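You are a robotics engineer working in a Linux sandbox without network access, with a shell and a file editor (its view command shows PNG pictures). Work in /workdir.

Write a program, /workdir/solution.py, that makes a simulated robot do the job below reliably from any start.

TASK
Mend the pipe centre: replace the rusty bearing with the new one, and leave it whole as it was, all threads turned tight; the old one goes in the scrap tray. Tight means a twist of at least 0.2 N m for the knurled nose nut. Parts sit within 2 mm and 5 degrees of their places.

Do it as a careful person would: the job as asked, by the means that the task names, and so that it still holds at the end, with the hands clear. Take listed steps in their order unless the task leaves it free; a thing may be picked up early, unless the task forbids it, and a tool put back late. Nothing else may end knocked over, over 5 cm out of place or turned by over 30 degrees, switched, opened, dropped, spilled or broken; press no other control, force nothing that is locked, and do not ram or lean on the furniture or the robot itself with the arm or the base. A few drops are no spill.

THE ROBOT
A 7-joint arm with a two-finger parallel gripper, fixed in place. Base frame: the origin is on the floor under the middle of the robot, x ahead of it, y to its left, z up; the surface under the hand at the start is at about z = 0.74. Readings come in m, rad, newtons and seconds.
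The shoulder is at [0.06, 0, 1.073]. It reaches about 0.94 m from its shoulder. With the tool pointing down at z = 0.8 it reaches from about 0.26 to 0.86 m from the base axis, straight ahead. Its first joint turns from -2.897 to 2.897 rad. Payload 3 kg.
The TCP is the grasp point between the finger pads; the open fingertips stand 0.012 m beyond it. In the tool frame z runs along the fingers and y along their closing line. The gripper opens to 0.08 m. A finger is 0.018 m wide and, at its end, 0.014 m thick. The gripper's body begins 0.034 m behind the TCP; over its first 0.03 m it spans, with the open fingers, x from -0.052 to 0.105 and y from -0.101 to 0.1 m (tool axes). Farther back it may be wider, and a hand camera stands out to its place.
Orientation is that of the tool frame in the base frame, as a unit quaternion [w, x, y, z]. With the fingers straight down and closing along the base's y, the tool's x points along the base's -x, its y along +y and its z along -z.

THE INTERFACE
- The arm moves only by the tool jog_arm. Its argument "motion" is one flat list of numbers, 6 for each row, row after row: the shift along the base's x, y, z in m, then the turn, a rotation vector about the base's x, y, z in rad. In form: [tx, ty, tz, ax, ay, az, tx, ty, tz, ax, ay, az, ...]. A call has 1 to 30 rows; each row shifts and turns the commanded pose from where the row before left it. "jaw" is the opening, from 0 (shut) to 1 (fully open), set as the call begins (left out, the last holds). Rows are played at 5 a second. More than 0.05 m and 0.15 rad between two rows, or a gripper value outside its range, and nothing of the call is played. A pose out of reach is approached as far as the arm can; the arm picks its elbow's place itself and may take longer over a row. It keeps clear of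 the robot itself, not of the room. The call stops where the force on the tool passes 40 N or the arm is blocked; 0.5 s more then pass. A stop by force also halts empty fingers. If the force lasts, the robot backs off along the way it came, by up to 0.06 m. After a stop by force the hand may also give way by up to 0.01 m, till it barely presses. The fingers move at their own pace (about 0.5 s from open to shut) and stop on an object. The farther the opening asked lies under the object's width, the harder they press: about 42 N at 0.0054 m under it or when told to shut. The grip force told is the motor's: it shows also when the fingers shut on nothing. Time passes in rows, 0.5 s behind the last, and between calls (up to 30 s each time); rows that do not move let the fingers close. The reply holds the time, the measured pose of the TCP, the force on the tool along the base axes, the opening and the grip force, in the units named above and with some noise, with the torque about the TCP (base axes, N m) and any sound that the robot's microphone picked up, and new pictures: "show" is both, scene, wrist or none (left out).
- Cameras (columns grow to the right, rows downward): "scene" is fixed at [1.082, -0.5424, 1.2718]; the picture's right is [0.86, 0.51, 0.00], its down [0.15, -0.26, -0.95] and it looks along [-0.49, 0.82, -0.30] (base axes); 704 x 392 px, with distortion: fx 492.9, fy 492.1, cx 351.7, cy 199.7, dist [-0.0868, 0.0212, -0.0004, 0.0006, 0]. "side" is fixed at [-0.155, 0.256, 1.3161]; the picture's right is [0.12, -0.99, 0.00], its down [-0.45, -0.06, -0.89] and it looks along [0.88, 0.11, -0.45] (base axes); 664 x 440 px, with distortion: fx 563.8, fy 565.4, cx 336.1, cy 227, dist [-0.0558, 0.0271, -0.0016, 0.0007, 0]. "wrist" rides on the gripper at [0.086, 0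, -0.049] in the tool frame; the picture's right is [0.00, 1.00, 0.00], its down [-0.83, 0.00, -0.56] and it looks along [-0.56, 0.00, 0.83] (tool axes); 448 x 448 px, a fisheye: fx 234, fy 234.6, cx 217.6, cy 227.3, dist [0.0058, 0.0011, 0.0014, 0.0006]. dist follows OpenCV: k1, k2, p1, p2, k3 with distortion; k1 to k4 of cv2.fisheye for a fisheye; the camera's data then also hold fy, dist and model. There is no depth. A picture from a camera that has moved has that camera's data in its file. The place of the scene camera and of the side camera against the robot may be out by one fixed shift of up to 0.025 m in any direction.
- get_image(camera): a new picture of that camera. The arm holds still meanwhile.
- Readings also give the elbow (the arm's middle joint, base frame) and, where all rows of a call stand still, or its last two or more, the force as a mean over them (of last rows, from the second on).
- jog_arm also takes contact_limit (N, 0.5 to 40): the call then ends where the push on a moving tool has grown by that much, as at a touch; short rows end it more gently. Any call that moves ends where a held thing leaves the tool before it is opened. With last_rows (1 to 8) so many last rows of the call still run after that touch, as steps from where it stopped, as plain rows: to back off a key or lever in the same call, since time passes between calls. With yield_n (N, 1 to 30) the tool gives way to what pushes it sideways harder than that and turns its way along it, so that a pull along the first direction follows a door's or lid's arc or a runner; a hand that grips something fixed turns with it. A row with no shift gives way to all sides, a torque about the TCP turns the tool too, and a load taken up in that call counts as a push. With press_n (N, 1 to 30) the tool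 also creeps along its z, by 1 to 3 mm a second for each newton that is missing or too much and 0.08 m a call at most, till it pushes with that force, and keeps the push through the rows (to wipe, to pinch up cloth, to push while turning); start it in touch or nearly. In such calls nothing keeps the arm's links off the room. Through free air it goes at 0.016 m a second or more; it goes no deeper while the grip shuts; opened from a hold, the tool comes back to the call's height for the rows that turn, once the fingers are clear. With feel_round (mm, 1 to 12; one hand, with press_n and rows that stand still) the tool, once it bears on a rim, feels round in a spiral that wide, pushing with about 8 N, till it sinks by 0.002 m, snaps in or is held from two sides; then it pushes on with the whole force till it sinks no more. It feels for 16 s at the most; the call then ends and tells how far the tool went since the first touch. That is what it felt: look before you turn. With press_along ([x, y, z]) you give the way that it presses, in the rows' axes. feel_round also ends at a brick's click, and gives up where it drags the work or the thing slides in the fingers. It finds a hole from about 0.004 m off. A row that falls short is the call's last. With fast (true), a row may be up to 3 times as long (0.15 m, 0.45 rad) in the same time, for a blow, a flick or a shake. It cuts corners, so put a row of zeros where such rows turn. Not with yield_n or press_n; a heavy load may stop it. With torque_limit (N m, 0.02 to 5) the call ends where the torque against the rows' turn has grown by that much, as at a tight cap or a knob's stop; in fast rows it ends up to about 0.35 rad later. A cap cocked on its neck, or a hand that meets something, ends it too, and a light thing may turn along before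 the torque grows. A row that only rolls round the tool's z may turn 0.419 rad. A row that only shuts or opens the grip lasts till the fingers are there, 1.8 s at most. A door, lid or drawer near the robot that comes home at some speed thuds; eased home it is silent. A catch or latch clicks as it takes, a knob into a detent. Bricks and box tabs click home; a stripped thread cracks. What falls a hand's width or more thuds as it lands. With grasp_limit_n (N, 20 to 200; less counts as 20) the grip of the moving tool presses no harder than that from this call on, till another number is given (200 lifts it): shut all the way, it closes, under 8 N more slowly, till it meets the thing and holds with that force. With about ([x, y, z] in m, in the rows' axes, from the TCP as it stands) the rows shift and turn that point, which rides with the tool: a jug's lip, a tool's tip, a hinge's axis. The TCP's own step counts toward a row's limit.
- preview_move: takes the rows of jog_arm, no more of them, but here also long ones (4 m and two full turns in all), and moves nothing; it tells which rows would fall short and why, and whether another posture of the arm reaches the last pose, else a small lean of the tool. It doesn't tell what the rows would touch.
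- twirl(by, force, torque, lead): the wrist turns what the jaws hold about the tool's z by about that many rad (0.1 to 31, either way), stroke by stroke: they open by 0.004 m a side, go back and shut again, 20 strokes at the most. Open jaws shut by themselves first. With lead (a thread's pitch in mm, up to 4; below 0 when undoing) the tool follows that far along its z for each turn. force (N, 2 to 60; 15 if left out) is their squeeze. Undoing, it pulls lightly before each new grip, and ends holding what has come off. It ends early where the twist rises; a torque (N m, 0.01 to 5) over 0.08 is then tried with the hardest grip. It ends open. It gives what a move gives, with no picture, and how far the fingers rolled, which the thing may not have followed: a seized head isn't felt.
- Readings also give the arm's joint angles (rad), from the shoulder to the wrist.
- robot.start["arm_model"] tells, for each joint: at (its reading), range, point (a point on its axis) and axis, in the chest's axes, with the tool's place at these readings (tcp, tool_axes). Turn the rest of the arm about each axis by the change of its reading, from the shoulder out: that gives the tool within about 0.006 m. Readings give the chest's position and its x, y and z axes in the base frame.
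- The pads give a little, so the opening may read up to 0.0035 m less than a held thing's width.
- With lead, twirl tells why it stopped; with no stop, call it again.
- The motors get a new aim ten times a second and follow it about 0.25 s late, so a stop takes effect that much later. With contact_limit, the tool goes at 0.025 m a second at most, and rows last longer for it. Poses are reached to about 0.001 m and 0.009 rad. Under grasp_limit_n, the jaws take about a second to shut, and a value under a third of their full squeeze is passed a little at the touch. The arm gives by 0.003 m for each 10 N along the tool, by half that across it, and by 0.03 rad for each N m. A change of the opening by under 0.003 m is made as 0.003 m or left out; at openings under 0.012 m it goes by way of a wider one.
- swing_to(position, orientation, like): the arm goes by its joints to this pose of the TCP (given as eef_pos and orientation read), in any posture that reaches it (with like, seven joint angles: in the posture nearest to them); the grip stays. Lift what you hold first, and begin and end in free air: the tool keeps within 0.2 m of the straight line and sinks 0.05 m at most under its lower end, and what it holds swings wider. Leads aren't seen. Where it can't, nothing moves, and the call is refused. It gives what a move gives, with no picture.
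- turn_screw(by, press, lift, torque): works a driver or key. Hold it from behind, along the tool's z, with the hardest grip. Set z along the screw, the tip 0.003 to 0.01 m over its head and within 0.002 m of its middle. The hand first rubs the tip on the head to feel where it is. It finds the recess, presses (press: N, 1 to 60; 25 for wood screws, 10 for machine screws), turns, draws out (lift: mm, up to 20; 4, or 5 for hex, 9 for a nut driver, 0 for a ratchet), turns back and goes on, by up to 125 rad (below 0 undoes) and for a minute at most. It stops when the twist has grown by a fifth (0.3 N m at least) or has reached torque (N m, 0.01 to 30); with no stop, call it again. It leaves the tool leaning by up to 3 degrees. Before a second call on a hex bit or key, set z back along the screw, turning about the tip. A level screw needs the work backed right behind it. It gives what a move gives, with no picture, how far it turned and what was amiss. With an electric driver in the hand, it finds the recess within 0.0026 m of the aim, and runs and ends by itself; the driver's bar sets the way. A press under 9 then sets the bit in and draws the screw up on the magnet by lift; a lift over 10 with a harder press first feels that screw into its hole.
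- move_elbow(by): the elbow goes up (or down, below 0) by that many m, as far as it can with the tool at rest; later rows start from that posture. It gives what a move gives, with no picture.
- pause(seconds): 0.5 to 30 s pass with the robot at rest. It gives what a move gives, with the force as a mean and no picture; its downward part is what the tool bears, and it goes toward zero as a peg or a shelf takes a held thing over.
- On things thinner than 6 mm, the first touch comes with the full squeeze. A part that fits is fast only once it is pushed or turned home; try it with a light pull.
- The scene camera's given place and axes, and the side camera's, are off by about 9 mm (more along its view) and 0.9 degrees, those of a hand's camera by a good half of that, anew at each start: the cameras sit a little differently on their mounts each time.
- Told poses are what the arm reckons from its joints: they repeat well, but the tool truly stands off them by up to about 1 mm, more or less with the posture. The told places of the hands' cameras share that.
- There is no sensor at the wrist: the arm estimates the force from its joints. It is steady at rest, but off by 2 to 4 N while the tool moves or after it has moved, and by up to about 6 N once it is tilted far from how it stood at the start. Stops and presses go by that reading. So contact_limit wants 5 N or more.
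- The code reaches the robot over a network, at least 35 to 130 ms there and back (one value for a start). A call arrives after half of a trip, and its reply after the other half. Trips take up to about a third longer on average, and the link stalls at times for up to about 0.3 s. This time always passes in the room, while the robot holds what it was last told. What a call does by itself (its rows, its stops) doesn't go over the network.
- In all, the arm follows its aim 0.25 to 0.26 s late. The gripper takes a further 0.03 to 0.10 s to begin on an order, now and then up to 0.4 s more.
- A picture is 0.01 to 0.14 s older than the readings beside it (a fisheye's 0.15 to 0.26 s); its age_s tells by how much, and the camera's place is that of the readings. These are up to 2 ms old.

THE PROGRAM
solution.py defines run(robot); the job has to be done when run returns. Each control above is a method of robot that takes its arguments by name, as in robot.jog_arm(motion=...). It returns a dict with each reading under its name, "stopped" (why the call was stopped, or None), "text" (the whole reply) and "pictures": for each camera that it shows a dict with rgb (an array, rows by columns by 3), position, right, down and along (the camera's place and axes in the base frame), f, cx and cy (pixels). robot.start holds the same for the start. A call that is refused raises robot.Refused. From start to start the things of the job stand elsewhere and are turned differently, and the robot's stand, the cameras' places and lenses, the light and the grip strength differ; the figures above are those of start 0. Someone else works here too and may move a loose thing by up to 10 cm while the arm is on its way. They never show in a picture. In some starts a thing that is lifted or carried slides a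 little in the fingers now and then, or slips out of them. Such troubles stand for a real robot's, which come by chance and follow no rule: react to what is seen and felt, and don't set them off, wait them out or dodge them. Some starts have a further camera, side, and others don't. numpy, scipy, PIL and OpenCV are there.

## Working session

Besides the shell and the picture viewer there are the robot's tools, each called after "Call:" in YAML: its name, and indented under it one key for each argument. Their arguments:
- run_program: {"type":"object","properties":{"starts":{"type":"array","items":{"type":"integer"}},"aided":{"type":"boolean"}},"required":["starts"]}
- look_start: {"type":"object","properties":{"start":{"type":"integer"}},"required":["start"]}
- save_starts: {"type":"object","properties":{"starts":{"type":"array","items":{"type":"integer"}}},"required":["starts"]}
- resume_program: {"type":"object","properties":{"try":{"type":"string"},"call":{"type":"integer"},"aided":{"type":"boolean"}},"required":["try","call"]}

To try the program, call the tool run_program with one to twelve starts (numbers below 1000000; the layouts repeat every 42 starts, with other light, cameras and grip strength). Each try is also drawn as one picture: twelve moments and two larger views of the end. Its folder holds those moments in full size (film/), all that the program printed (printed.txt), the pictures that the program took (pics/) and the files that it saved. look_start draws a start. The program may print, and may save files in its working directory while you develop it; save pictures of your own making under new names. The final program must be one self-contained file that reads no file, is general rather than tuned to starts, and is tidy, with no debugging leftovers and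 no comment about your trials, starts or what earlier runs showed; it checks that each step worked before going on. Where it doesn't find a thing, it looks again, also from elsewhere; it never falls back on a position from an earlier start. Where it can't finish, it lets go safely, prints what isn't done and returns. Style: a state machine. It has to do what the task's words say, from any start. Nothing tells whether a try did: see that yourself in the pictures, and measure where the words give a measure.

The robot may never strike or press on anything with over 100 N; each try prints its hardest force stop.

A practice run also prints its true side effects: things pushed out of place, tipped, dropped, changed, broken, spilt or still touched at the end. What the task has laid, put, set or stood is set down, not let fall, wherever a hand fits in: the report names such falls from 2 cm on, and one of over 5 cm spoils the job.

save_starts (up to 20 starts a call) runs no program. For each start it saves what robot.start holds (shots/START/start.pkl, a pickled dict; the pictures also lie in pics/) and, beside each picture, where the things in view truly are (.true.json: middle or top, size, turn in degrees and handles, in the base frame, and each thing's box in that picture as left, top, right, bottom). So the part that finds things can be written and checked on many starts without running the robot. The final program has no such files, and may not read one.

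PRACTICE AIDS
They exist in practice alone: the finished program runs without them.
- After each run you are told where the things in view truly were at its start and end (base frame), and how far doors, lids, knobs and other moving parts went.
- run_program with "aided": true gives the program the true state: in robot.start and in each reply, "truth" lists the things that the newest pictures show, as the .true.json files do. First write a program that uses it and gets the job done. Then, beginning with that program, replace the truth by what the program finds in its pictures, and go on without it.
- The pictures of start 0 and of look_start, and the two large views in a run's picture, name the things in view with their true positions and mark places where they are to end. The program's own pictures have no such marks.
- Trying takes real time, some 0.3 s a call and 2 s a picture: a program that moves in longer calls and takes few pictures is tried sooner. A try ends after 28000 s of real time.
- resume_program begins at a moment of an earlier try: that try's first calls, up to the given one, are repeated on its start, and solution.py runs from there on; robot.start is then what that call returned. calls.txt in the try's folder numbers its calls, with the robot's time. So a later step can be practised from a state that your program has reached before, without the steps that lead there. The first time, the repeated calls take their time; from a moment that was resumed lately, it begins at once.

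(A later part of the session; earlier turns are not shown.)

```bash
cd /workdir && sed -n 1,380p src/e_job.py
```

```text
# ---------------------------------------------------------------- the job

LOOKOUT = TABLE + 0.42        # the TCP height for the survey, well over the leaflet
HOVER = TABLE + 0.135         # the TCP height for looking and carrying
STROKE = (-1.25, 2.85)        # the hand's turn at the ends of a stroke on the nut, from the arm's bearing
STROKE_ANGLE = STROKE[1] - STROKE[0]
STROKE_LEAD = PITCH * STROKE_ANGLE / (2 * np.pi)
TIGHT = 0.2                   # N m
SWEEP = np.array([-0.7, -0.1, 0.5, 1.1, 1.6])    # bearings to look out from
TILTS = np.radians(np.arange(-25, 56, 5))    # of the hand, near the table
CLUTTER_HEIGHT = 0.04
ATTEMPTS = 6
MOST_STEPS = 500


def room_for(part):
    """An opening that goes round the part with ease."""
    return min(2 * part.radius + 0.022, FULL_OPENING)


class Job:
    """The state machine: each state is a method that does one step, checks it and returns the next state."""

    def __init__(self, robot):
        self.arm = Arm(robot)
        self.planner = Planner(robot.start)
        self.mount = np.zeros(6)              # the wrist camera's error, shared by all views
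        self.overviews = []
        self.clutter = np.zeros((0, 2))       # places where the table is not bare
        self.plate = self.tray = self.leaflet = None
        self.spindle = None
        self.level = TABLE                    # the table top, as the arm feels it
        self.mounted = [RUSTY, *BUILD[1:]]    # on the spindle, from the bottom up
        self.proud = 0.0                      # how far the topmost of them stands above its seat
        self.lying = {}                       # the parts on the table, with their places
        self.last_seen = None                 # where to begin a search
        self.bad_spots = []                   # where parking did not work
        self.part = NUT
        self.lie = None                       # of a part that needs a slanted grip
        self.middle = np.zeros(3)             # of the held part, in the tool frame
        self.grip_tilt = 0.0                  # the hand's tilt that has the held part upright
        self.axis_lines = []
        self.threaded, self.tight = True, True
        self.charted = self.scrapped = self.centred = self.misfit = False
        self.failures = Counter()

    def run(self):
        state, steps = self.survey, 0
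        while state:
            steps += 1
            try:
                state = self.give_up if steps == MOST_STEPS else state()
            except (Trouble, self.arm.robot.Refused) as trouble:
                print(f"{state.__name__}, {self.part.name}: {trouble}")
                if state != self.back_off and state != self.search:
                    self.last_seen = self.arm.position[:2]
                self.failures[state.__name__, self.part] += 1
                if state == self.give_up:
                    break
                state = self.back_off if self.failures[state.__name__, self.part] < ATTEMPTS else self.give_up
        self.report()

    def report(self):
        left = [] if self.scrapped else ["the rusty bearing is not in the scrap tray"]
        left += [f"the {part.name} is not in its place" for part in BUILD if part not in self.mounted]
        left += [] if self.tight else ["the nose nut is not tight"]
        print("Not done: " + "; ".join(left) if left else "Done: the pipe centre is mended.")

    # ------------------------------------------------------------ what the states share

    def obstacles(self, but=None, clutter=True):
        """Points on all that stands on the table; but names a part, or the spindle, to leave out."""
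        clouds = [np.array([[0.0, 0.0, -1.0]])]
        if clutter:
            clouds.append(np.insert(self.clutter, 2, TABLE + CLUTTER_HEIGHT, axis=1))
        if self.leaflet:
            clouds.append(self.leaflet.to_base(leaflet_points()))
        if self.tray:
            clouds.append(self.tray.to_base(outline(*TRAY_SIZE, count=12)))
        if self.plate:
            length, width, height = PLATE_SIZE
            clouds.append(self.plate.to_base(lattice((-length / 2, length / 2, 11), (-width / 2, width / 2, 9),
                                                     (height, height, 1))))
        if self.spindle is not None and but != "spindle":
            clouds += [disc(self.spindle, 0.025, TABLE + 0.02), disc(self.spindle, 0.025, TABLE + NEW.seat)]
            clouds += [disc(self.spindle, 0.0085, TABLE + z) for z in (0.055, SMALL.seat)]
            clouds += [disc(self.spindle, 0.005, TABLE + z) for z in (COLLAR.seat, SPINDLE_TIP)]
            clouds += [disc(self.spindle, part.radius, TABLE + part.seat + part.height) for part in self.mounted]
        clouds += [disc(xy, part.radius, TABLE + self.ground(xy) + part.height)
                   for part, xy in self.lying.items() if part != but]
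        return np.vstack(clouds)

    def ground(self, xy):
        """How high over the table a part stands at this place."""
        if self.plate.covers(xy, PLATE_SIZE):
            return PLATE_SIZE[2]
        return TRAY_FLOOR if self.tray and self.tray.covers(xy, TRAY_SIZE) else 0.0

    def choose(self, choices, opening, but=None):
        """The best of the choices that keeps off the clutter too, or else off the known things."""
        def best(clutter):
            return self.planner.best(choices, self.obstacles(but, clutter), opening, self.arm.aim.yaw, self.arm.held)

        return best(True) or best(False)

    def travel(self, goal):
        arm = self.arm
        for pose in self.planner.way(arm.aim, goal, self.obstacles(), arm.opening, arm.held):
            if np.linalg.norm(pose.p - arm.aim.p) + abs(pose.yaw - arm.aim.yaw) + abs(pose.tilt - arm.aim.tilt) > 1e-4:
                arm.go(pose, pace=0.03 if arm.held else 0.045)
        arm.trim()

    def above(self, pose, z):
        return self.planner.within_reach(pose.at(z))

    def descend(self, pose, last=0.035):
        """Down to the pose with open jaws, the last of the way gently."""
        self.arm.go(pose.raised(last), pace=0.02)
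        if self.arm.lower(pose.p[2], limit=10) > 0.003:
            raise Trouble("something is in the way of the fingers")

    def take_hold(self, part, foot, lean=0.0):
        """Grips the part, whose middle is over the foot, and notes how it sits in the hand."""
        self.arm.grip(part)
        self.middle = self.arm.rot.T @ (foot + part.resting(lean) * UP - self.arm.position) * (1, 0, 1)
        self.grip_tilt, self.centred = self.arm.aim.tilt - lean, False
        self.lying.pop(part, None)

    def unmount(self):
        self.mounted.pop()
        self.proud, self.threaded, self.misfit = 0.0, False, False

    def foot_height(self):
        """Of the held, upright part, over the table."""
        return self.arm.position[2] + (self.arm.rot @ self.middle)[2] - self.part.height / 2 - self.level

    def placing(self, xy, z, yaw, tilt=None):
        """The pose that has the held part over the place, its lowest point at z; with no tilt given, it is upright."""
        pose = Pose(np.zeros(3), yaw, self.grip_tilt if tilt is None else tilt)
        return pose._replace(p=point(xy, z + self.part.resting(pose.tilt - self.grip_tilt)) - pose.rot @ self.middle)

    def over_spindle(self, z, opening):
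        """An upright pose on the spindle's axis."""
        poses = self.choose([[Pose(point(self.spindle, z), yaw)] for yaw in self.planner.yaws(self.spindle)],
                            opening, but="spindle")
        if not poses:
            raise Trouble("the spindle cannot be reached")
        return poses[0]

    def note_axis(self):
        """Jaws that are shut on the nut have the spindle's axis in their middle plane; several such planes fix it."""
        normal = self.arm.rot[:2, 1]
        self.axis_lines.append([*normal, normal @ self.arm.position[:2]])
        lines = np.array(self.axis_lines[-8:])
        prior = 0.05 * np.c_[np.eye(2), self.spindle]
        lines = np.vstack([lines, prior])
        self.spindle = np.linalg.lstsq(lines[:, :2], lines[:, 2], rcond=None)[0]

    def feel_top(self, start, lowest, force, opening):
        """Sets the fingertips down on both sides of the spindle; tells the height of what they meet."""
        arm = self.arm
        arm.go(Pose(point(self.spindle, max(start + FINGERTIP, arm.aim.p[2])), arm.aim.yaw))
        arm.open(opening)
        arm.go(arm.aim.at(start + FINGERTIP), pace=0.02)
        arm.lower(lowest + FINGERTIP - 0.003)
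        top = arm.press(force, floor=lowest + FINGERTIP - 0.002) - FINGERTIP
        arm.go(Pose(point(self.spindle, top + FINGERTIP + 0.006), arm.aim.yaw), pace=0.01)
        return top

    def set_down(self, pose, opening):
        """Lowers the held part till it stands, or is just past the pose, and lets go; tells where it is."""
        arm = self.arm
        arm.go(pose.raised(0.04), pace=0.02)
        if arm.lower(pose.p[2] + 0.008) > 0.003:
            raise Trouble("something is in the way")
        arm.lower(pose.p[2] - 0.004, pace=0.0015)
        arm.relax()
        xy = (arm.position + arm.rot @ self.middle)[:2]
        arm.open(opening)
        return xy

    def free_spot(self, part):
        """A place on the bare table near the spindle, where the hand can turn round; cramped only if it must be."""
        spots = lattice((-0.44, 0.44, 45), (-0.44, 0.44, 45)) + self.spindle
        rooms = cKDTree(np.vstack([self.clutter, *self.bad_spots, self.planner.shoulder[:2]])).query(spots)[0]
        order = np.argsort(np.linalg.norm(spots - self.spindle, axis=1) + np.maximum(0.0, 0.12 - rooms))
        spots = [xy for xy, room in zip(spots[order], rooms[order])
                 if 0.42 < span(xy, self.planner.shoulder) < 0.785 and span(xy, self.spindle) > 0.14 and room > 0.06]
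        obstacles = self.obstacles()
        for within, apart, wide_apart, margin, share in ((0.3, 0.095, 0.14, 0.015, 1.0), (0.7, 0.08, 0.1, 0.005, 0.7)):
            for xy in spots:
                if span(xy, self.spindle) > within or self.tray and span(xy, self.tray.xy) < 0.13 or any(
                        span(xy, other) < (wide_apart if {part, near} & {CONE, NEW} else apart)
                        for near, other in self.lying.items()):
                    continue
                gaps = [self.planner.clearance(Pose(point(xy, TABLE + part.hold), yaw), obstacles, room_for(part))
                        for yaw in self.planner.yaws(xy, np.pi / 6)]
                if np.mean(np.array(gaps) > margin) >= share:
                    return xy
        raise Trouble("there is no room on the table")

    def view(self):
        arm = self.arm
        return View(arm.look(), arm.pose, arm.opening, arm.held, self.mount)

    def look_at(self, xy, z=HOVER, turned=False):
        """A view from over the place, or from as near to that as the arm gets; turned asks for another side."""
        yaws = [yaw for yaw in self.planner.yaws(xy) if not turned or abs(yaw - self.arm.aim.yaw) > 1.3]
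        for height in (z, z + 0.05, z + 0.12, z + 0.22):
            poses = self.choose([[self.above(Pose(point(xy, 0), yaw), height)] for yaw in yaws], FULL_OPENING)
            if poses:
                self.travel(poses[0])
                break
        return self.view()

    def look_out(self, bearing, distance, turned=0.0):
        """Swings the hand round the robot, high over everything, and adds the view from there to the overviews."""
        arm, planner = self.arm, self.planner
        start = planner.bearing(arm.aim.p)
        for angle in np.linspace(start, bearing, int(abs(bearing - start) / 0.65) + 2)[1:]:
            arm.go(planner.within_reach(Pose(planner.polar(angle, distance, LOOKOUT), angle + turned)))
        self.overviews.append(self.view())

    def viewpoints(self, centre):
        """Places to look from: the centre, then a ring round the spindle, the nearest first."""
        ring = self.spindle + 0.24 * heading(self.planner.bearing(self.spindle) + np.arange(1, 8) * np.pi / 4).T
        return [centre, *sorted(ring, key=lambda xy: span(xy, centre))]

    def possible(self, view, part):
        """A test for places where the part may show: not on other parts, and not among the leaflet's prints."""
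        taken = [xy for other, xy in self.lying.items() if other != part] + [self.spindle]
        page = self.leaflet.to_base(leaflet_points()) if self.leaflet else np.zeros((1, 3))
        return lambda xy: (min(span(xy, other) for other in taken) > 0.02
                           and distance_to_rod(page, view.frame()[0], point(xy, TABLE + part.height)) > 0.011)

    def leniency(self, part):
        """Each search that has failed lowers the likeness asked of a part."""
        return 0.05 * min(self.failures["search", part], 3)

    def spot(self, view, part, centre, reach):
        """Where the part stands upright in the view, within reach of the centre; or None."""
        allowed, least = self.possible(view, part), 0.62 - self.leniency(part)
        xy = view.find(part, centre, reach, self.ground(centre), allowed, least)
        if xy is not None and self.ground(xy) != self.ground(centre):
            xy = view.find(part, xy, 0.02, self.ground(xy), allowed, least)
        return xy

    def sight(self, view, xy, reach):
        """Where this step's part lies near the place, or None; against glare it looks again from another side."""
        found = self.spot(view, self.part, xy, reach)
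        return self.spot(self.look_at(xy, turned=True), self.part, xy, reach) if found is None else found

    def confirm(self, view, xy, reach):
        """Notes where this step's part lies; if it does not show near the place, it is lost."""
        found = self.sight(view, xy, reach)
        if found is None:
            self.lying.pop(self.part, None)
            raise Trouble("it is not where it should lie")
        self.lying[self.part] = found
        return found

    # ------------------------------------------------------------ states: finding things

    def survey(self):
        """Sweeps the table till the pipe centre shows, then views that from both sides and from above."""
        arm, planner = self.arm, self.planner
        arm.open(FULL_OPENING)
        arm.go(self.above(arm.aim, LOOKOUT))
        self.overviews, again = [], self.failures["survey", NUT] + self.failures["measure", NUT]
        start, distance = planner.bearing(arm.position), 0.44 - 0.03 * (again % 2)
        for bearing in sorted(SWEEP + 0.1 * (again % 3), key=lambda bearing: abs(bearing - start)):
            self.look_out(bearing, distance)
            plate = find_plate(self.overviews, planner.shoulder[:2], 0.9, least_views=2)
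            if plate:
                break
        else:
            raise Trouble("the pipe centre is not in sight")
        bearing = planner.bearing(plate.xy)
        side = 0.35 if planner.bearing(arm.position) > bearing else -0.35
        self.look_out(bearing + side, distance)
        self.look_out(bearing - side, distance)
        for turned in (2.8, 0.0):
            self.look_out(bearing, span(plate.xy, planner.shoulder), turned)
        self.plate = find_plate(self.overviews, plate.xy, 0.4, least_views=3)
        if not self.plate:
            raise Trouble("the pipe centre is not in sight")
        self.spindle, self.leaflet = self.plate.xy, find_leaflet(self.overviews[-2:], self.plate.xy)
        if not self.leaflet and again < 2:
            raise Trouble("the leaflet, which the hand has to keep clear of, is not in sight")
        return self.measure

    def measure(self):
        """Finds the spindle's axis from close by, and the height of the nut by touch."""
        top, bearing = NUT.seat + NUT.height, self.planner.bearing(self.spindle)
        views = []
        for height, yaw in ((0.12, 0.0), *((0.045, yaw) for yaw in (0.0, 2.6, 1.75, 0.9, STROKE[0]))):
            self.travel(self.above(Pose(point(self.spindle, 0), bearing + yaw), TABLE + top + height))
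            views.append(self.view())
        self.spindle, self.mount[:] = calibrate(views, self.spindle)
        felt = self.feel_top(TABLE + top + 0.012, TABLE + top - 0.004, 8, 0.014)
        if abs(felt - top - TABLE) > 0.004:
            raise Trouble("the nut is not where it was seen")
        self.level = felt - top
        return self.chart

    def chart(self):
        """With the camera's error known, reads from the overviews where everything stands."""
        views, spindle = self.overviews, self.spindle
        near = spindle - 0.08 * heading(self.planner.bearing(spindle))
        self.plate = (find_plate(views, spindle, 0.02, least_views=1) or self.plate)._replace(xy=spindle)
        self.leaflet = find_leaflet(views[-2:], spindle) or self.leaflet
        self.tray = find_tray(views, spindle, 0.6)
        sights = (self.spot(view, NEW, near, 0.4) for view in views[::-1])
        new = next((xy for xy in sights if xy is not None), None)
        self.last_seen = near
        if new is not None:
            self.lying[NEW] = new
        clutter = find_clutter(views, spindle)
        unknown = cKDTree(self.obstacles(clutter=False)[:, :2]).query(clutter)[0] > 0.035
        self.clutter = np.array([xy for xy in clutter[unknown] if not self.ground(xy)
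                                 and 0.3 < span(xy, self.planner.shoulder) < 1.0]).reshape(-1, 2)
        self.charted = True
        return self.decide

    def decide(self):
        """Picks the next step from where the parts are."""
        if not self.charted:
            return self.survey
        known = [*self.mounted, *self.lying, self.arm.held] + [RUSTY] * self.scrapped
        lost = [part for part in FACES if part not in known]
        if lost and not self.arm.held:
            self.part = lost[0]
            return self.search
        if not self.tray:
            return self.search_tray
        if self.arm.held:
            return self.scrap if self.part == RUSTY else self.fit if self.centred else self.park
        if self.is_scrapped():
            del self.lying[RUSTY]
            self.scrapped = True
        if RUSTY in self.lying:
            self.part = RUSTY
            return self.fetch
        if not self.scrapped or self.misfit:
            self.part = self.mounted[-1]
            return self.unscrew if self.threaded else self.take_off
        if self.threaded:
            return self.finish if self.tight else self.screw_down
        if self.proud:
            return self.seat
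        self.part = BUILD[len(self.mounted)]
        return self.fetch

    def search(self):
        """Finds a part that has slipped from the fingers or is not where it was."""
        part, ruled_out = self.part, []
        if span(self.last_seen, self.spindle) < 0.05 and self.on_spindle():
            return self.decide
        self.arm.open(FULL_OPENING)
        for place in self.viewpoints(self.last_seen):
            view = self.look_at(place, HOVER + 0.05)
            finds = [examine([view], part, xy) for xy in view.suspects(part, place, self.possible(view, part))]
            for score, lie in sorted(finds, key=lambda find: 0.3 * span(find[1].xy, place) - find[0]):
                if score > 0.7 - self.leniency(part) and all(span(lie.xy, xy) > 0.025 for xy in ruled_out):
                    ruled_out.append(lie.xy)
                    state = self.identify(lie.xy)
                    if state:
                        return state
        raise Trouble("it is nowhere to be seen")

    def identify(self, xy):
        """Looks at the place from two sides; if the lost part is there, tells the state that goes on with it."""
        part, views = self.part, [self.look_at(xy), self.look_at(xy, turned=True)]
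        score, lie = examine(views, part, xy)
        if (score < 0.7 - self.leniency(part) or score < np.mean([view.rival(part, lie) for view in views]) - 0.03
                or not self.possible(views[0], part)(lie.xy)):
            return None
        self.lying[part], self.lie = lie.xy, lie
        upright = abs(lie.lean) < 0.2 and any(self.spot(view, part, lie.xy, 0.01) is not None for view in views)
        return self.decide if upright or self.is_scrapped() else self.fetch_awkward
```

```bash
cd /workdir && sed -n 381,730p src/e_job.py
```

```text
    def is_scrapped(self):
        return RUSTY in self.lying and self.tray and self.tray.covers(self.lying[RUSTY], np.subtract(TRAY_SIZE, 0.03))

    def on_spindle(self):
        """Feels whether the lost part has slid down the spindle, and notes how high it stands."""
        part = self.part
        home = self.level + part.seat + part.height
        self.travel(self.over_spindle(HOVER, FULL_OPENING))
        top = self.feel_top(self.level + SPINDLE_TIP + part.height + 0.004, home - 0.002, 6, 0.021)
        self.arm.go(self.arm.aim.at(max(self.arm.aim.p[2], HOVER)))
        if top < home - 0.0012:
            return False
        self.mounted.append(part)
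        self.proud = max(top - home, 0.0001)
        self.threaded = part == NUT
        self.misfit = part == NUT or part.seat + self.proud > part.rim - 0.0015
        return True

    def search_tray(self):
        for place in self.viewpoints(self.spindle):
            self.tray = find_tray([self.look_at(place, HOVER + 0.12)], self.spindle, 0.6)
            if self.tray:
                return self.decide
        raise Trouble("the scrap tray is nowhere to be seen")

    # ------------------------------------------------------------ states: taking the centre apart

    def stroke(self, way):
        """Takes a fresh grip of the nut and turns it one stroke: up the thread for a way of 1, down for -1."""
        arm, foot = self.arm, self.level + NUT.seat + self.proud
        self.over_nut(STROKE[way < 0])
        self.take_hold(NUT, point(self.spindle, foot))
        self.note_axis()
        rise = np.clip(self.proud + way * STROKE_LEAD, 0, THREAD) - self.proud
        arm.roll(way * STROKE_ANGLE, rise)
        self.note_axis()
        self.proud += rise

    def over_nut(self, turned):
        """Brings the open jaws round the nut, turned so far from the arm's bearing."""
        arm = self.arm
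        pose = Pose(point(self.spindle, self.level + NUT.seat + self.proud + NUT.hold),
                    self.planner.bearing(self.spindle) + turned)
        arm.open(room_for(NUT))
        if span(arm.aim.p, pose.p) > 0.005 or abs(arm.aim.tilt) > 0.03:
            self.travel(pose.at(HOVER))
        arm.roll(pose.yaw - arm.aim.yaw)
        arm.trim()
        arm.go(pose, pace=0.01)

    def unscrew(self):
        """Turns the nut off, stroke by stroke, till it comes away under a light pull."""
        self.tight = False
        for _ in range(16):
            self.stroke(1)
            if self.proud > THREAD - 3 * STROKE_LEAD and self.comes_away():
                self.unmount()
                return self.lift_off
        raise Trouble("the nut does not come off")

    def comes_away(self):
        """Tries the held nut with a light pull."""
        arm = self.arm
        pose, before = arm.aim, arm.position[2]
        arm.go(pose.raised(0.003))
        if arm.position[2] - before > 0.002:
            return True
        arm.go(pose)
        return False

    def take_off(self):
        arm, part = self.arm, self.part
        foot = point(self.spindle, self.level + part.seat + self.proud)
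        if part.seat + self.proud + part.hold < SPINDLE_TIP - PALM + 0.001:
            pose = self.deep_grip(foot)
        else:
            pose = self.over_spindle(foot[2] + part.hold, room_for(part))
        arm.open(room_for(part))
        self.travel(pose.raised(max(self.level + SPINDLE_TIP + 0.03 - pose.p[2], 0.03)))
        self.descend(pose)
        self.unmount()
        self.take_hold(part, foot)
        return self.lift_off

    def deep_grip(self, foot):
        """The lowest bearing sits too deep for the upright hand: the palm would meet the spindle's tip."""
        choices = []
        for yaw in self.planner.yaws(foot):
            pose = Pose(np.zeros(3), yaw, np.radians(30))
            pose = pose._replace(p=foot + 0.005 * UP - pose.rot @ (0.003, 0, 0.009))
            choices.append([pose, pose.raised(0.075)])
        poses = self.choose(choices, room_for(self.part), but="spindle")
        if not poses:
            raise Trouble("the bearing cannot be reached")
        return poses[0]

    def lift_off(self):
        """Draws the gripped part straight up off the spindle."""
        arm, part = self.arm, self.part
        rise = SPINDLE_TIP - self.foot_height() + 0.016
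        arm.go(arm.aim.raised(min(rise, 0.024)), pace=0.003)
        if rise > 0.024:
            arm.go(arm.aim.raised(rise - 0.024), pace=0.008)
        return self.scrap if part == RUSTY else self.park

    def park(self):
        arm, part = self.arm, self.part
        spot = self.free_spot(part)
        poses = None
        for tilt in (self.grip_tilt, *sorted(TILTS, key=lambda tilt: abs(tilt - self.grip_tilt))[:6]):
            choices = [self.placing(spot, self.level, yaw, tilt) for yaw in self.planner.yaws(spot)]
            poses = poses or self.choose([[pose, pose.at(HOVER)] for pose in choices], room_for(part))
        self.bad_spots.append(spot)
        if not poses:
            raise Trouble("the parking place cannot be reached")
        self.travel(poses[1])
        if not is_bare(self.view(), spot, 0.05):
            raise Trouble("something lies on the parking place")
        xy = self.set_down(poses[0], room_for(part))
        self.bad_spots.pop()
        arm.go(poses[1])
        self.confirm(self.view(), xy, 0.03)
        return self.decide

    def scrap(self):
        arm = self.arm
        self.tray = find_tray([self.look_at(self.tray.xy, HOVER + 0.06)], self.tray.xy, 0.2)
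        if not self.tray:
            raise Trouble("the tray is not where it was")
        poses = None
        for shift, fall in ((0.0, 0.0), (0.015, 0.0), (0.0, 0.006), (0.015, 0.006), (0.02, 0.011)):
            poses = poses or self.choose(self.tray_choices(shift, fall), 2 * RUSTY.radius + 0.01)
        if not poses:
            raise Trouble("the tray cannot be reached")
        self.travel(poses[1])
        xy = self.set_down(poses[0], 2 * RUSTY.radius + 0.01)
        arm.go(poses[0].raised(0.03), pace=0.02)
        arm.go(poses[1])
        view = self.view()
        self.tray = find_tray([view], self.tray.xy, 0.15)
        self.confirm(view, xy, 0.05)
        return self.decide

    def tray_choices(self, shift, fall):
        """Ways to hold the bearing over the tray's floor, shifted towards the robot, with its rim so far above it."""
        xy, choices = self.tray.xy - shift * heading(self.planner.bearing(self.tray.xy)), []
        for tilt in np.radians([-15, 0, 10, 20, 30]):
            if fall + RUSTY.radius * abs(np.sin(tilt - self.grip_tilt)) < 0.015 and abs(tilt - self.grip_tilt) < 0.6:
                poses = [self.placing(xy, self.level + TRAY_FLOOR + fall, yaw, tilt) for yaw in self.planner.yaws(xy)]
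                choices += [[pose, self.above(pose, HOVER)] for pose in poses]
        return choices

    # ------------------------------------------------------------ states: building it up

    def fetch(self):
        """Picks a part off the table. Two grips, a quarter turn apart, centre it in the jaws."""
        arm, part = self.arm, self.part
        arm.open(FULL_OPENING)
        known = self.lying[part]
        xy = self.confirm(self.look_at(known), known, 0.13)
        if span(xy, known) > 0.03:
            return self.fetch
        foot = point(xy, self.level + self.ground(xy))
        opening, yaws = room_for(part), self.planner.yaws(xy)
        grips = [Pose(foot + part.hold * UP, yaw) for yaw in yaws]
        poses = self.choose([[grip.turned(share * side) for share in (0, 0.25, 0.5, 0.75, 1)] + [grip.at(HOVER)]
                             for grip in grips for side in (np.pi / 2, -np.pi / 2)
                             if yaws.min() <= grip.yaw + side <= yaws.max()], opening, but=part)
        if not poses:
            self.lie = Lie(xy, self.ground(xy))
            return self.fetch_awkward
        arm.open(opening)
        self.travel(poses[-1])
        self.descend(poses[0])
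        arm.grip(part)
        normal = arm.rot[:2, 1]
        foot[:2] += normal * (normal @ (arm.position[:2] - xy))
        arm.open(opening)
        arm.roll(poses[4].yaw - poses[0].yaw)
        self.take_hold(part, foot)
        arm.go(arm.aim.at(self.level + SPINDLE_TIP + part.hold + 0.016), pace=0.02)
        self.centred = True
        return self.decide

    def fetch_awkward(self):
        """Picks up a part that lies far off, hemmed in or tipped over, to park it upright in the open."""
        arm, part, lie = self.arm, self.part, self.lie
        foot, opening = point(lie.xy, self.level + lie.floor), 2 * part.radius + 0.018
        grips, poses = self.slanted_grips(lie, foot), None
        for most in np.radians([5, 40, 55, 70, 130]):
            choices = [[pose, self.above(pose, pose.p[2] + 0.03), self.above(pose, HOVER)] for pose, lean in grips
                       if abs(pose.tilt - lean - np.mean(TILTS)) < np.ptp(TILTS) / 2 - 0.1 + most]
            poses = poses or self.choose(choices, opening, but=part)
        if not poses:
            raise Trouble("it lies where the hand cannot get at it")
        arm.open(opening)
        self.travel(poses[2])
        del self.lying[part]
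        arm.go(poses[1], pace=0.02)
        self.descend(poses[0])
        self.take_hold(part, foot, next(lean for pose, lean in grips if pose is poses[0]))
        arm.go(poses[1], pace=0.01)
        arm.go(poses[2], pace=0.02)
        return self.scrap if part == RUSTY and abs(lie.lean) < 0.2 else self.park

    def slanted_grips(self, lie, foot):
        """Grips across the part's level diameter, each with the part's lean in the sense of the hand's tilt."""
        part, yaws, grips = self.part, self.planner.yaws(foot), []
        waist = foot + part.resting(lie.lean) * UP + lie.rot[:, 2] * part.edges[:2, 1].mean()
        sides = [(lie.way + count * np.pi, lie.lean * (-1) ** count) for count in range(-4, 5)]
        sides += [(yaw, lie.lean * np.cos(yaw - lie.way)) for yaw in yaws if abs(lie.lean * np.sin(yaw - lie.way)) < 0.2]
        alike = 2 * np.pi if part == CONE else np.pi
        for yaw, lean in sides:
            for tilt in TILTS if yaws.min() <= yaw <= yaws.max() else ():
                pose = Pose(np.zeros(3), yaw, tilt)
                pose = pose._replace(p=waist - 0.006 * pose.rot[:, 2])
                corner = pose.p + pose.rot @ (-0.009 * np.sign(tilt), 0, FINGERTIP)
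                flips = np.round((tilt - lean - np.mean(TILTS)) / alike)
                grips.append((pose.raised(max(foot[2] + 0.002 - corner[2], 0.0)), lean + flips * alike))
        return grips

    def fit(self):
        """Threads the held part on the spindle and pushes it down as far as the hand can follow."""
        arm, part = self.arm, self.part
        self.centred = False
        seat = self.level + part.seat + (THREAD - 0.002 if part == NUT else 0.0)
        yaw = self.over_spindle(seat + part.hold, room_for(part)).yaw
        if part == NUT:
            yaw = self.planner.bearing(self.spindle) + STROKE[1]
        entry = self.placing(self.spindle, self.level + SPINDLE_TIP + 0.004, yaw)
        floor = max(self.placing(self.spindle, seat, yaw).p[2], self.level + SPINDLE_TIP - PALM + 0.005)
        self.travel(entry.raised(0.012))
        arm.go(entry.raised(0.005))
        arm.trim()
        arm.go(entry)
        arm.lower(floor - 0.001)
        if not self.past_rim(0.0015):
            arm.rest(3, press_n=9, feel_round=4)
            arm.lower(floor - 0.001)
        if not self.past_rim(0.0 if part == NUT else 0.0015):
            raise Trouble("it does not go on to the spindle")
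        if part == NUT:
            return self.start_nut
        if arm.position[2] > floor + 0.002:
            arm.press(0.75 * part.push, floor + 0.002)
        self.mounted.append(part)
        self.proud = max(self.foot_height() - part.seat, 0.0001)
        arm.relax()
        arm.open(room_for(part))
        return self.seat

    def past_rim(self, by):
        return self.foot_height() < self.part.rim - by

    def seat(self):
        """Presses the topmost part home with the fingertips and checks its height."""
        part = self.part = self.mounted[-1]
        home = self.level + part.seat + part.height
        top = self.feel_top(home + self.proud + 0.006, home, part.push, 0.022 if part == NEW else 0.016)
        self.proud = top - home
        if abs(self.proud) > 0.0013:
            self.misfit = self.failures["seat", part] % 2 == 1
            raise Trouble(f"it stands {1000 * self.proud:.1f} mm above its seat")
        self.proud = 0.0
        self.arm.go(self.arm.aim.at(HOVER))
        return self.decide

    def start_nut(self):
        """Turns the nut on to the thread under a light push, and tries it with a pull."""
        arm = self.arm
        for attempt in range(3):
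            if attempt:
                self.over_nut(STROKE[1])
                self.take_hold(NUT, point(self.spindle, self.level + NUT.seat + self.proud))
            self.proud = self.foot_height() - NUT.seat
            arm.press(NUT.push)
            arm.roll(-STROKE_ANGLE, -STROKE_LEAD, swing=0.25)
            arm.relax()
            pose = arm.aim
            if not self.comes_away():
                self.mounted.append(NUT)
                self.threaded, self.proud = True, THREAD - STROKE_LEAD
                arm.open(room_for(NUT))
                return self.screw_down
            arm.go(pose)
        raise Trouble("the thread does not catch")

    def screw_down(self):
        for _ in range(int(self.proud / STROKE_LEAD) + 2):
            self.stroke(-1)
        return self.tighten

    def tighten(self):
        """Turns the nut with the hardest grip till the pads slip, measures that twist, and feels that it is home."""
        arm, home = self.arm, self.level + NUT.seat + NUT.height

        def mean_twist():
            twists = []
            for _ in range(18):
                arm.roll(-0.06)
                twists.append(arm.twist)
            return np.mean(twists[4:])

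        self.over_nut(1.4)
        idle = mean_twist()
        self.over_nut(1.4)
        arm.grip(NUT)
        twist = mean_twist() - idle
        arm.open(room_for(NUT))
        self.proud = max(self.feel_top(home + THREAD + 0.003, home, 8, 0.014) - home, 0.0)
        if self.proud > 0.001:
            self.misfit = twist > TIGHT / 2
            raise Trouble(f"it stands {1000 * self.proud:.1f} mm above its seat")
        if twist < TIGHT:
            raise Trouble(f"it turns under {twist:.2f} N m")
        print(f"The nose nut holds against {twist:.2f} N m.")
        self.tight = True
        return self.decide

    # ------------------------------------------------------------ states: ends and troubles

    def finish(self):
        self.arm.go(self.above(self.arm.aim, HOVER + 0.06))
        self.arm.open(FULL_OPENING)
        return None

    def back_off(self):
        """After a trouble: lets go of what is on the spindle, and draws the hand up."""
        arm = self.arm
        stuck = self.failures["back_off", self.part] and self.charted and span(arm.position, self.spindle) < 0.02
        if not arm.held or self.part in self.mounted or stuck:
            arm.open(min(max(arm.opening + 0.02, room_for(self.part)), FULL_OPENING))
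        arm.go(self.above(arm.aim, max(arm.aim.p[2], HOVER + 0.01)), pace=0.01)
        return self.decide

    def give_up(self):
        """Sets down what is held and takes the hand away."""
        self.back_off()
        if self.arm.held:
            self.park()
        return self.finish()


def run(robot):
    Job(robot).run()
```

```bash
cd /workdir && cat src/dev.py ed.py hook3.py lg.sh lg2.sh; ls runs
```

```text
# ================================================================ development only
import pickle, traceback, time
class Tap:
    def __init__(s, robot):
        s.r=robot; s.start=robot.start; s.Refused=robot.Refused; s.n=0; s.f=open('log.txt','w'); s.pics=[]; s.truth={}; s.job=None; s.note_truth(robot.start)
    def note_truth(s,r):
        for t in r.get('truth') or []: s.truth[t['name']]=t
    def w(s,*a): s.f.write(' '.join(map(str,a))+'\n'); s.f.flush()
    def jog_arm(s,**k):
        import sys
        fr=sys._getframe(1); names=[]
        while fr and fr.f_code.co_name!='run': names.append(fr.f_code.co_name); fr=fr.f_back
        names=[n for n in names[::-1] if n not in('jog','move','go')]
        m=np.reshape(k['motion'],(-1,6)); o={a:b for a,b in k.items() if a!='motion'}
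        r=s.r.jog_arm(**k); s.n+=1; s.note_truth(r)
        arm=s.job.arm; old=arm.reading; arm.reading=r; P=arm.pose; F=arm.force; arm.reading=old
        e=(P.p-arm.aim.p)*1000
        extra=[l for l in r['text'].split('\n') if not l.startswith(('clock','eef_pos','orientation','ft_force','wrist_torque','width','finger_force','joint angles','elbow','chest','truth','joints allow','stopped','mean force','stops so far'))]
        s.w(f"{s.n} t{r['clock']:.0f} {'.'.join(names)}[{s.job.part.name.split()[0]}] n{len(m)} p{P.p[0]:.4f},{P.p[1]:.4f},{P.p[2]:.4f} e{e[0]:.1f},{e[1]:.1f},{e[2]:.1f} y{P.yaw:.3f}({P.yaw-arm.aim.yaw:+.3f}) t{P.tilt:.3f} F{F[0]:.0f},{F[1]:.0f},{F[2]:.1f} T{r['wrist_torque'][2]:.2f} w{1000*r['width']:.1f} g{r['finger_force']:.0f} el{np.cross(np.r_[heading(s.job.planner.bearing(P.p)),0],np.array(r['elbow'])-s.job.planner.shoulder)[2]:+.2f}",o or '',(r['stopped'] or ''),*extra)
        if r.get('pictures'):
            s.pics.append(dict(n=s.n,state=names,part=s.job.part.name,pic=r['pictures']['wrist'],truth=r.get('truth'),pos=r['eef_pos'],ori=r['orientation'],width=r['width'],held=arm.held and arm.held.name,lying={p.name:v for p,v in s.job.lying.items()},spindle=s.job.spindle,clutter=s.job.clutter,leaflet=s.job.leaflet and tuple(s.job.leaflet),mount=s.job.mount.copy()))
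        return r
TRUE={NUT:'knurled nose nut',COLLAR:'retaining collar',CONE:'centre cone',SMALL:'small front bearing',SPACER:'bearing spacer',RUSTY:'rusty bearing',NEW:'new bearing'}
def run(robot):
    tap=Tap(robot); job=Job(tap); tap.job=job
    import builtins
    def pr(*a,**k): builtins.print(f'#{tap.n}',*[str(x)[:150] for x in a]); tap.w('###',*a)
    globals()['print']=pr
    try:
        watch(job,tap); DEV_HOOK(job,tap)
        job.run()
    except Exception: builtins.print(traceback.format_exc()[-900:]); tap.w(traceback.format_exc())
    finally:
        tap.w('FINAL',{k:(v.get('centre'),v.get('yaw'),v.get('tilt')) for k,v in tap.truth.items()})
        tap.w('spindle',job.spindle,'level',job.level)
        for p in tap.pics: p['pic']=dict(p['pic'],rgb=cv2.imencode('.png',p['pic']['rgb'])[1])
        pickle.dump(tap.pics,open('pics.pkl','wb'))
def watch(job,tap):
    def err(name,xy):
        t=tap.truth.get(name)
        return None if xy is None else 'noT' if not t else np.round((xy-(t.get('centre') or t['top'])[:2])*1000,1)
    spot,chart=job.spot,job.chart
    def spot2(view,part,centre,reach):
        xy=spot(view,part,centre,reach)
        tap.w('   spot',part.name,'err',err(TRUE[part],xy),xy,'' if xy is None else '%.2f'%view.best_fit(part,Lie(xy,job.ground(xy)))[0],{k:v for k,v in tap.truth.get(TRUE[part],{}).items() if k in('centre','tilt')})
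        return xy
    def chart2():
        n=chart()
        tap.chart=' '.join(map(str,['chart: spindle',err(TRUE[NUT],job.spindle),'pyaw %.0f'%((np.degrees(job.plate.yaw)-tap.truth['centre cone']['yaw']+90)%180-90) if 'centre cone' in tap.truth else '','lvl %.1f'%(1000*(job.level-TABLE)),'tray',job.tray and err('centre scrap',job.tray.xy),'new',err('new bearing',job.lying.get(NEW)),'leaf',job.leaflet and err('leaflet',job.leaflet.xy),'clutter',len(job.clutter),'views',len(job.overviews)]))
        tap.w(tap.chart); return n
    ex=examine
    def ex2(views,part,xy):
        s,l=ex(views,part,xy)
        if len(views)>1 or s>.62: tap.w('   examine',len(views),part.name,'%.2f'%s,'err',err(TRUE[part],l.xy),'floor %.3f lean %.0f way %.0f'%(l.floor,np.degrees(l.lean),np.degrees(l.way)),'rival %.2f'%np.mean([v.rival(part,l) for v in views]) if len(views)>1 else '',{k:v for k,v in tap.truth.get(TRUE[part],{}).items() if k in('centre','tilt','yaw')} if len(views)>1 else '')
        return s,l
    globals()['examine']=ex2
    chart2.__name__='chart'; job.spot,job.chart=spot2,chart2
def DEV_HOOK(job,tap): pass
def sub(path,old,new,cnt=1):
    s=open(path).read(); assert s.count(old)>=1,(path,old[:60]); open(path,'w').write(s.replace(old,new) if cnt==0 else s.replace(old,new,cnt))
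def between(path,a,b,new):
    s=open(path).read(); i=s.index(a); j=s.index(b,i) if b else len(s); open(path,'w').write(s[:i]+new+s[j:])
H,A,C,D,J,V=['/workdir/src/%s.py'%n for n in('a_head','b_arm','c_plan','d_vision','e_job','dev')]
def DEV_HOOK(job,tap):
    # practice: tip each part over once, when it is first fetched
    fetch=job.fetch; done=set(); arm=job.arm
    rng=np.random.default_rng(int(abs(tap.start['eef_pos'][1])*1e5))
    def fetch2():
        part=job.part
        if part in done or part==RUSTY: return fetch()
        done.add(part); xy=job.lying[part]; arm.open(FULL_OPENING); xy=job.confirm(job.look_at(xy),xy,0.13)
        foot=point(xy,job.level+job.ground(xy)); op=room_for(part)
        grips=[[p,job.above(p,p.p[2]+.03),job.above(p,HOVER)] for p,l in job.slanted_grips(Lie(xy),foot) if abs(p.tilt-np.radians(45))<.01]
        poses=job.choose(grips,op,but=part)
        if not poses: return fetch()
        arm.open(op); job.travel(poses[2]); job.descend(poses[0]); job.take_hold(part,foot); arm.go(poses[2],pace=.02)
        spot=job.free_spot(part); yaws=job.planner.yaws(spot); rng.shuffle(yaws); P=None
        for h in (.01,.02,.03,.04):
            P=P or job.choose([[job.placing(spot,job.level+h,y,np.radians(-43)),job.placing(spot,job.level+.11,y,np.radians(-43))] for y in yaws[:8]],op)
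        if not P: return job.park
        job.travel(P[1]); arm.go(P[0],pace=.015,settle=2); arm.open(op); arm.go(P[1]); tap.w('   tipped',part.name)
        job.last_seen=spot
        return job.decide
    fetch2.__name__='fetch'; job.fetch=fetch2
#!/bin/bash
# lg.sh run_dir regex : compact log lines
grep -E "$2" $1/log.txt | awk '{ if ($1 ~ /^[0-9]+$/) { split($5,p,","); s=""; for(i=14;i<=NF&&i<=22;i++) s=s" "$i; print $1,$3,"z"p[3],$6,$8,$9,$11,substr(s,1,60)} else print substr($0,1,200)}'
#!/bin/bash
# lg2.sh run : troubles and true examinations only
./lg.sh $1 '###|tipped|examine 2|examine 3' | sed "s/'centre': //; s/'yaw': /y/; s/'tilt': /t/; s/examine [23]//" | python3 -c "
import sys,re
f=[]
for l in sys.stdin:
    m=re.search(r'(\d\.\d\d) err \[ *(\S+) +(\S+?) *\]',l)
    if m and max(abs(float(m[2])),abs(float(m[3])))>30 and float(m[1])<.7: f.append(m[1]); continue
    if f: print('      false x%d max %s'%(len(f),max(f))); f=[]
    print(l.rstrip()[:135])
" | uniq
002_start1
004_start19
005_start19
006_start19
007_start19
008_start19
009_start19
010_start19
011_start1
011_start10
011_start12
011_start16
011_start26
011_start30
011_start31
011_start33
011_start36
011_start37
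011_start4
011_start7
012_start0
012_start19
012_start26
013_start19
013_start26
014_start19
014_start26
014_start3
015_start1
015_start10
015_start12
015_start16
015_start22
015_start31
015_start36
015_start4
015_start7
015_start9
016_start42
016_start44
016_start46
016_start49
016_start51
016_start52
016_start54
016_start64
016_start68
016_start72
016_start75
016_start78
017_start43
017_start45
017_start46
017_start50
017_start52
017_start54
017_start58
017_start61
017_start68
017_start70
017_start75
017_start78
018_start101
018_start102
018_start105
018_start117
018_start84
018_start86
018_start89
018_start90
018_start91
018_start95
018_start97
018_start98
019_start101
019_start84
019_start89
019_start91
019_start95
019_start98
```

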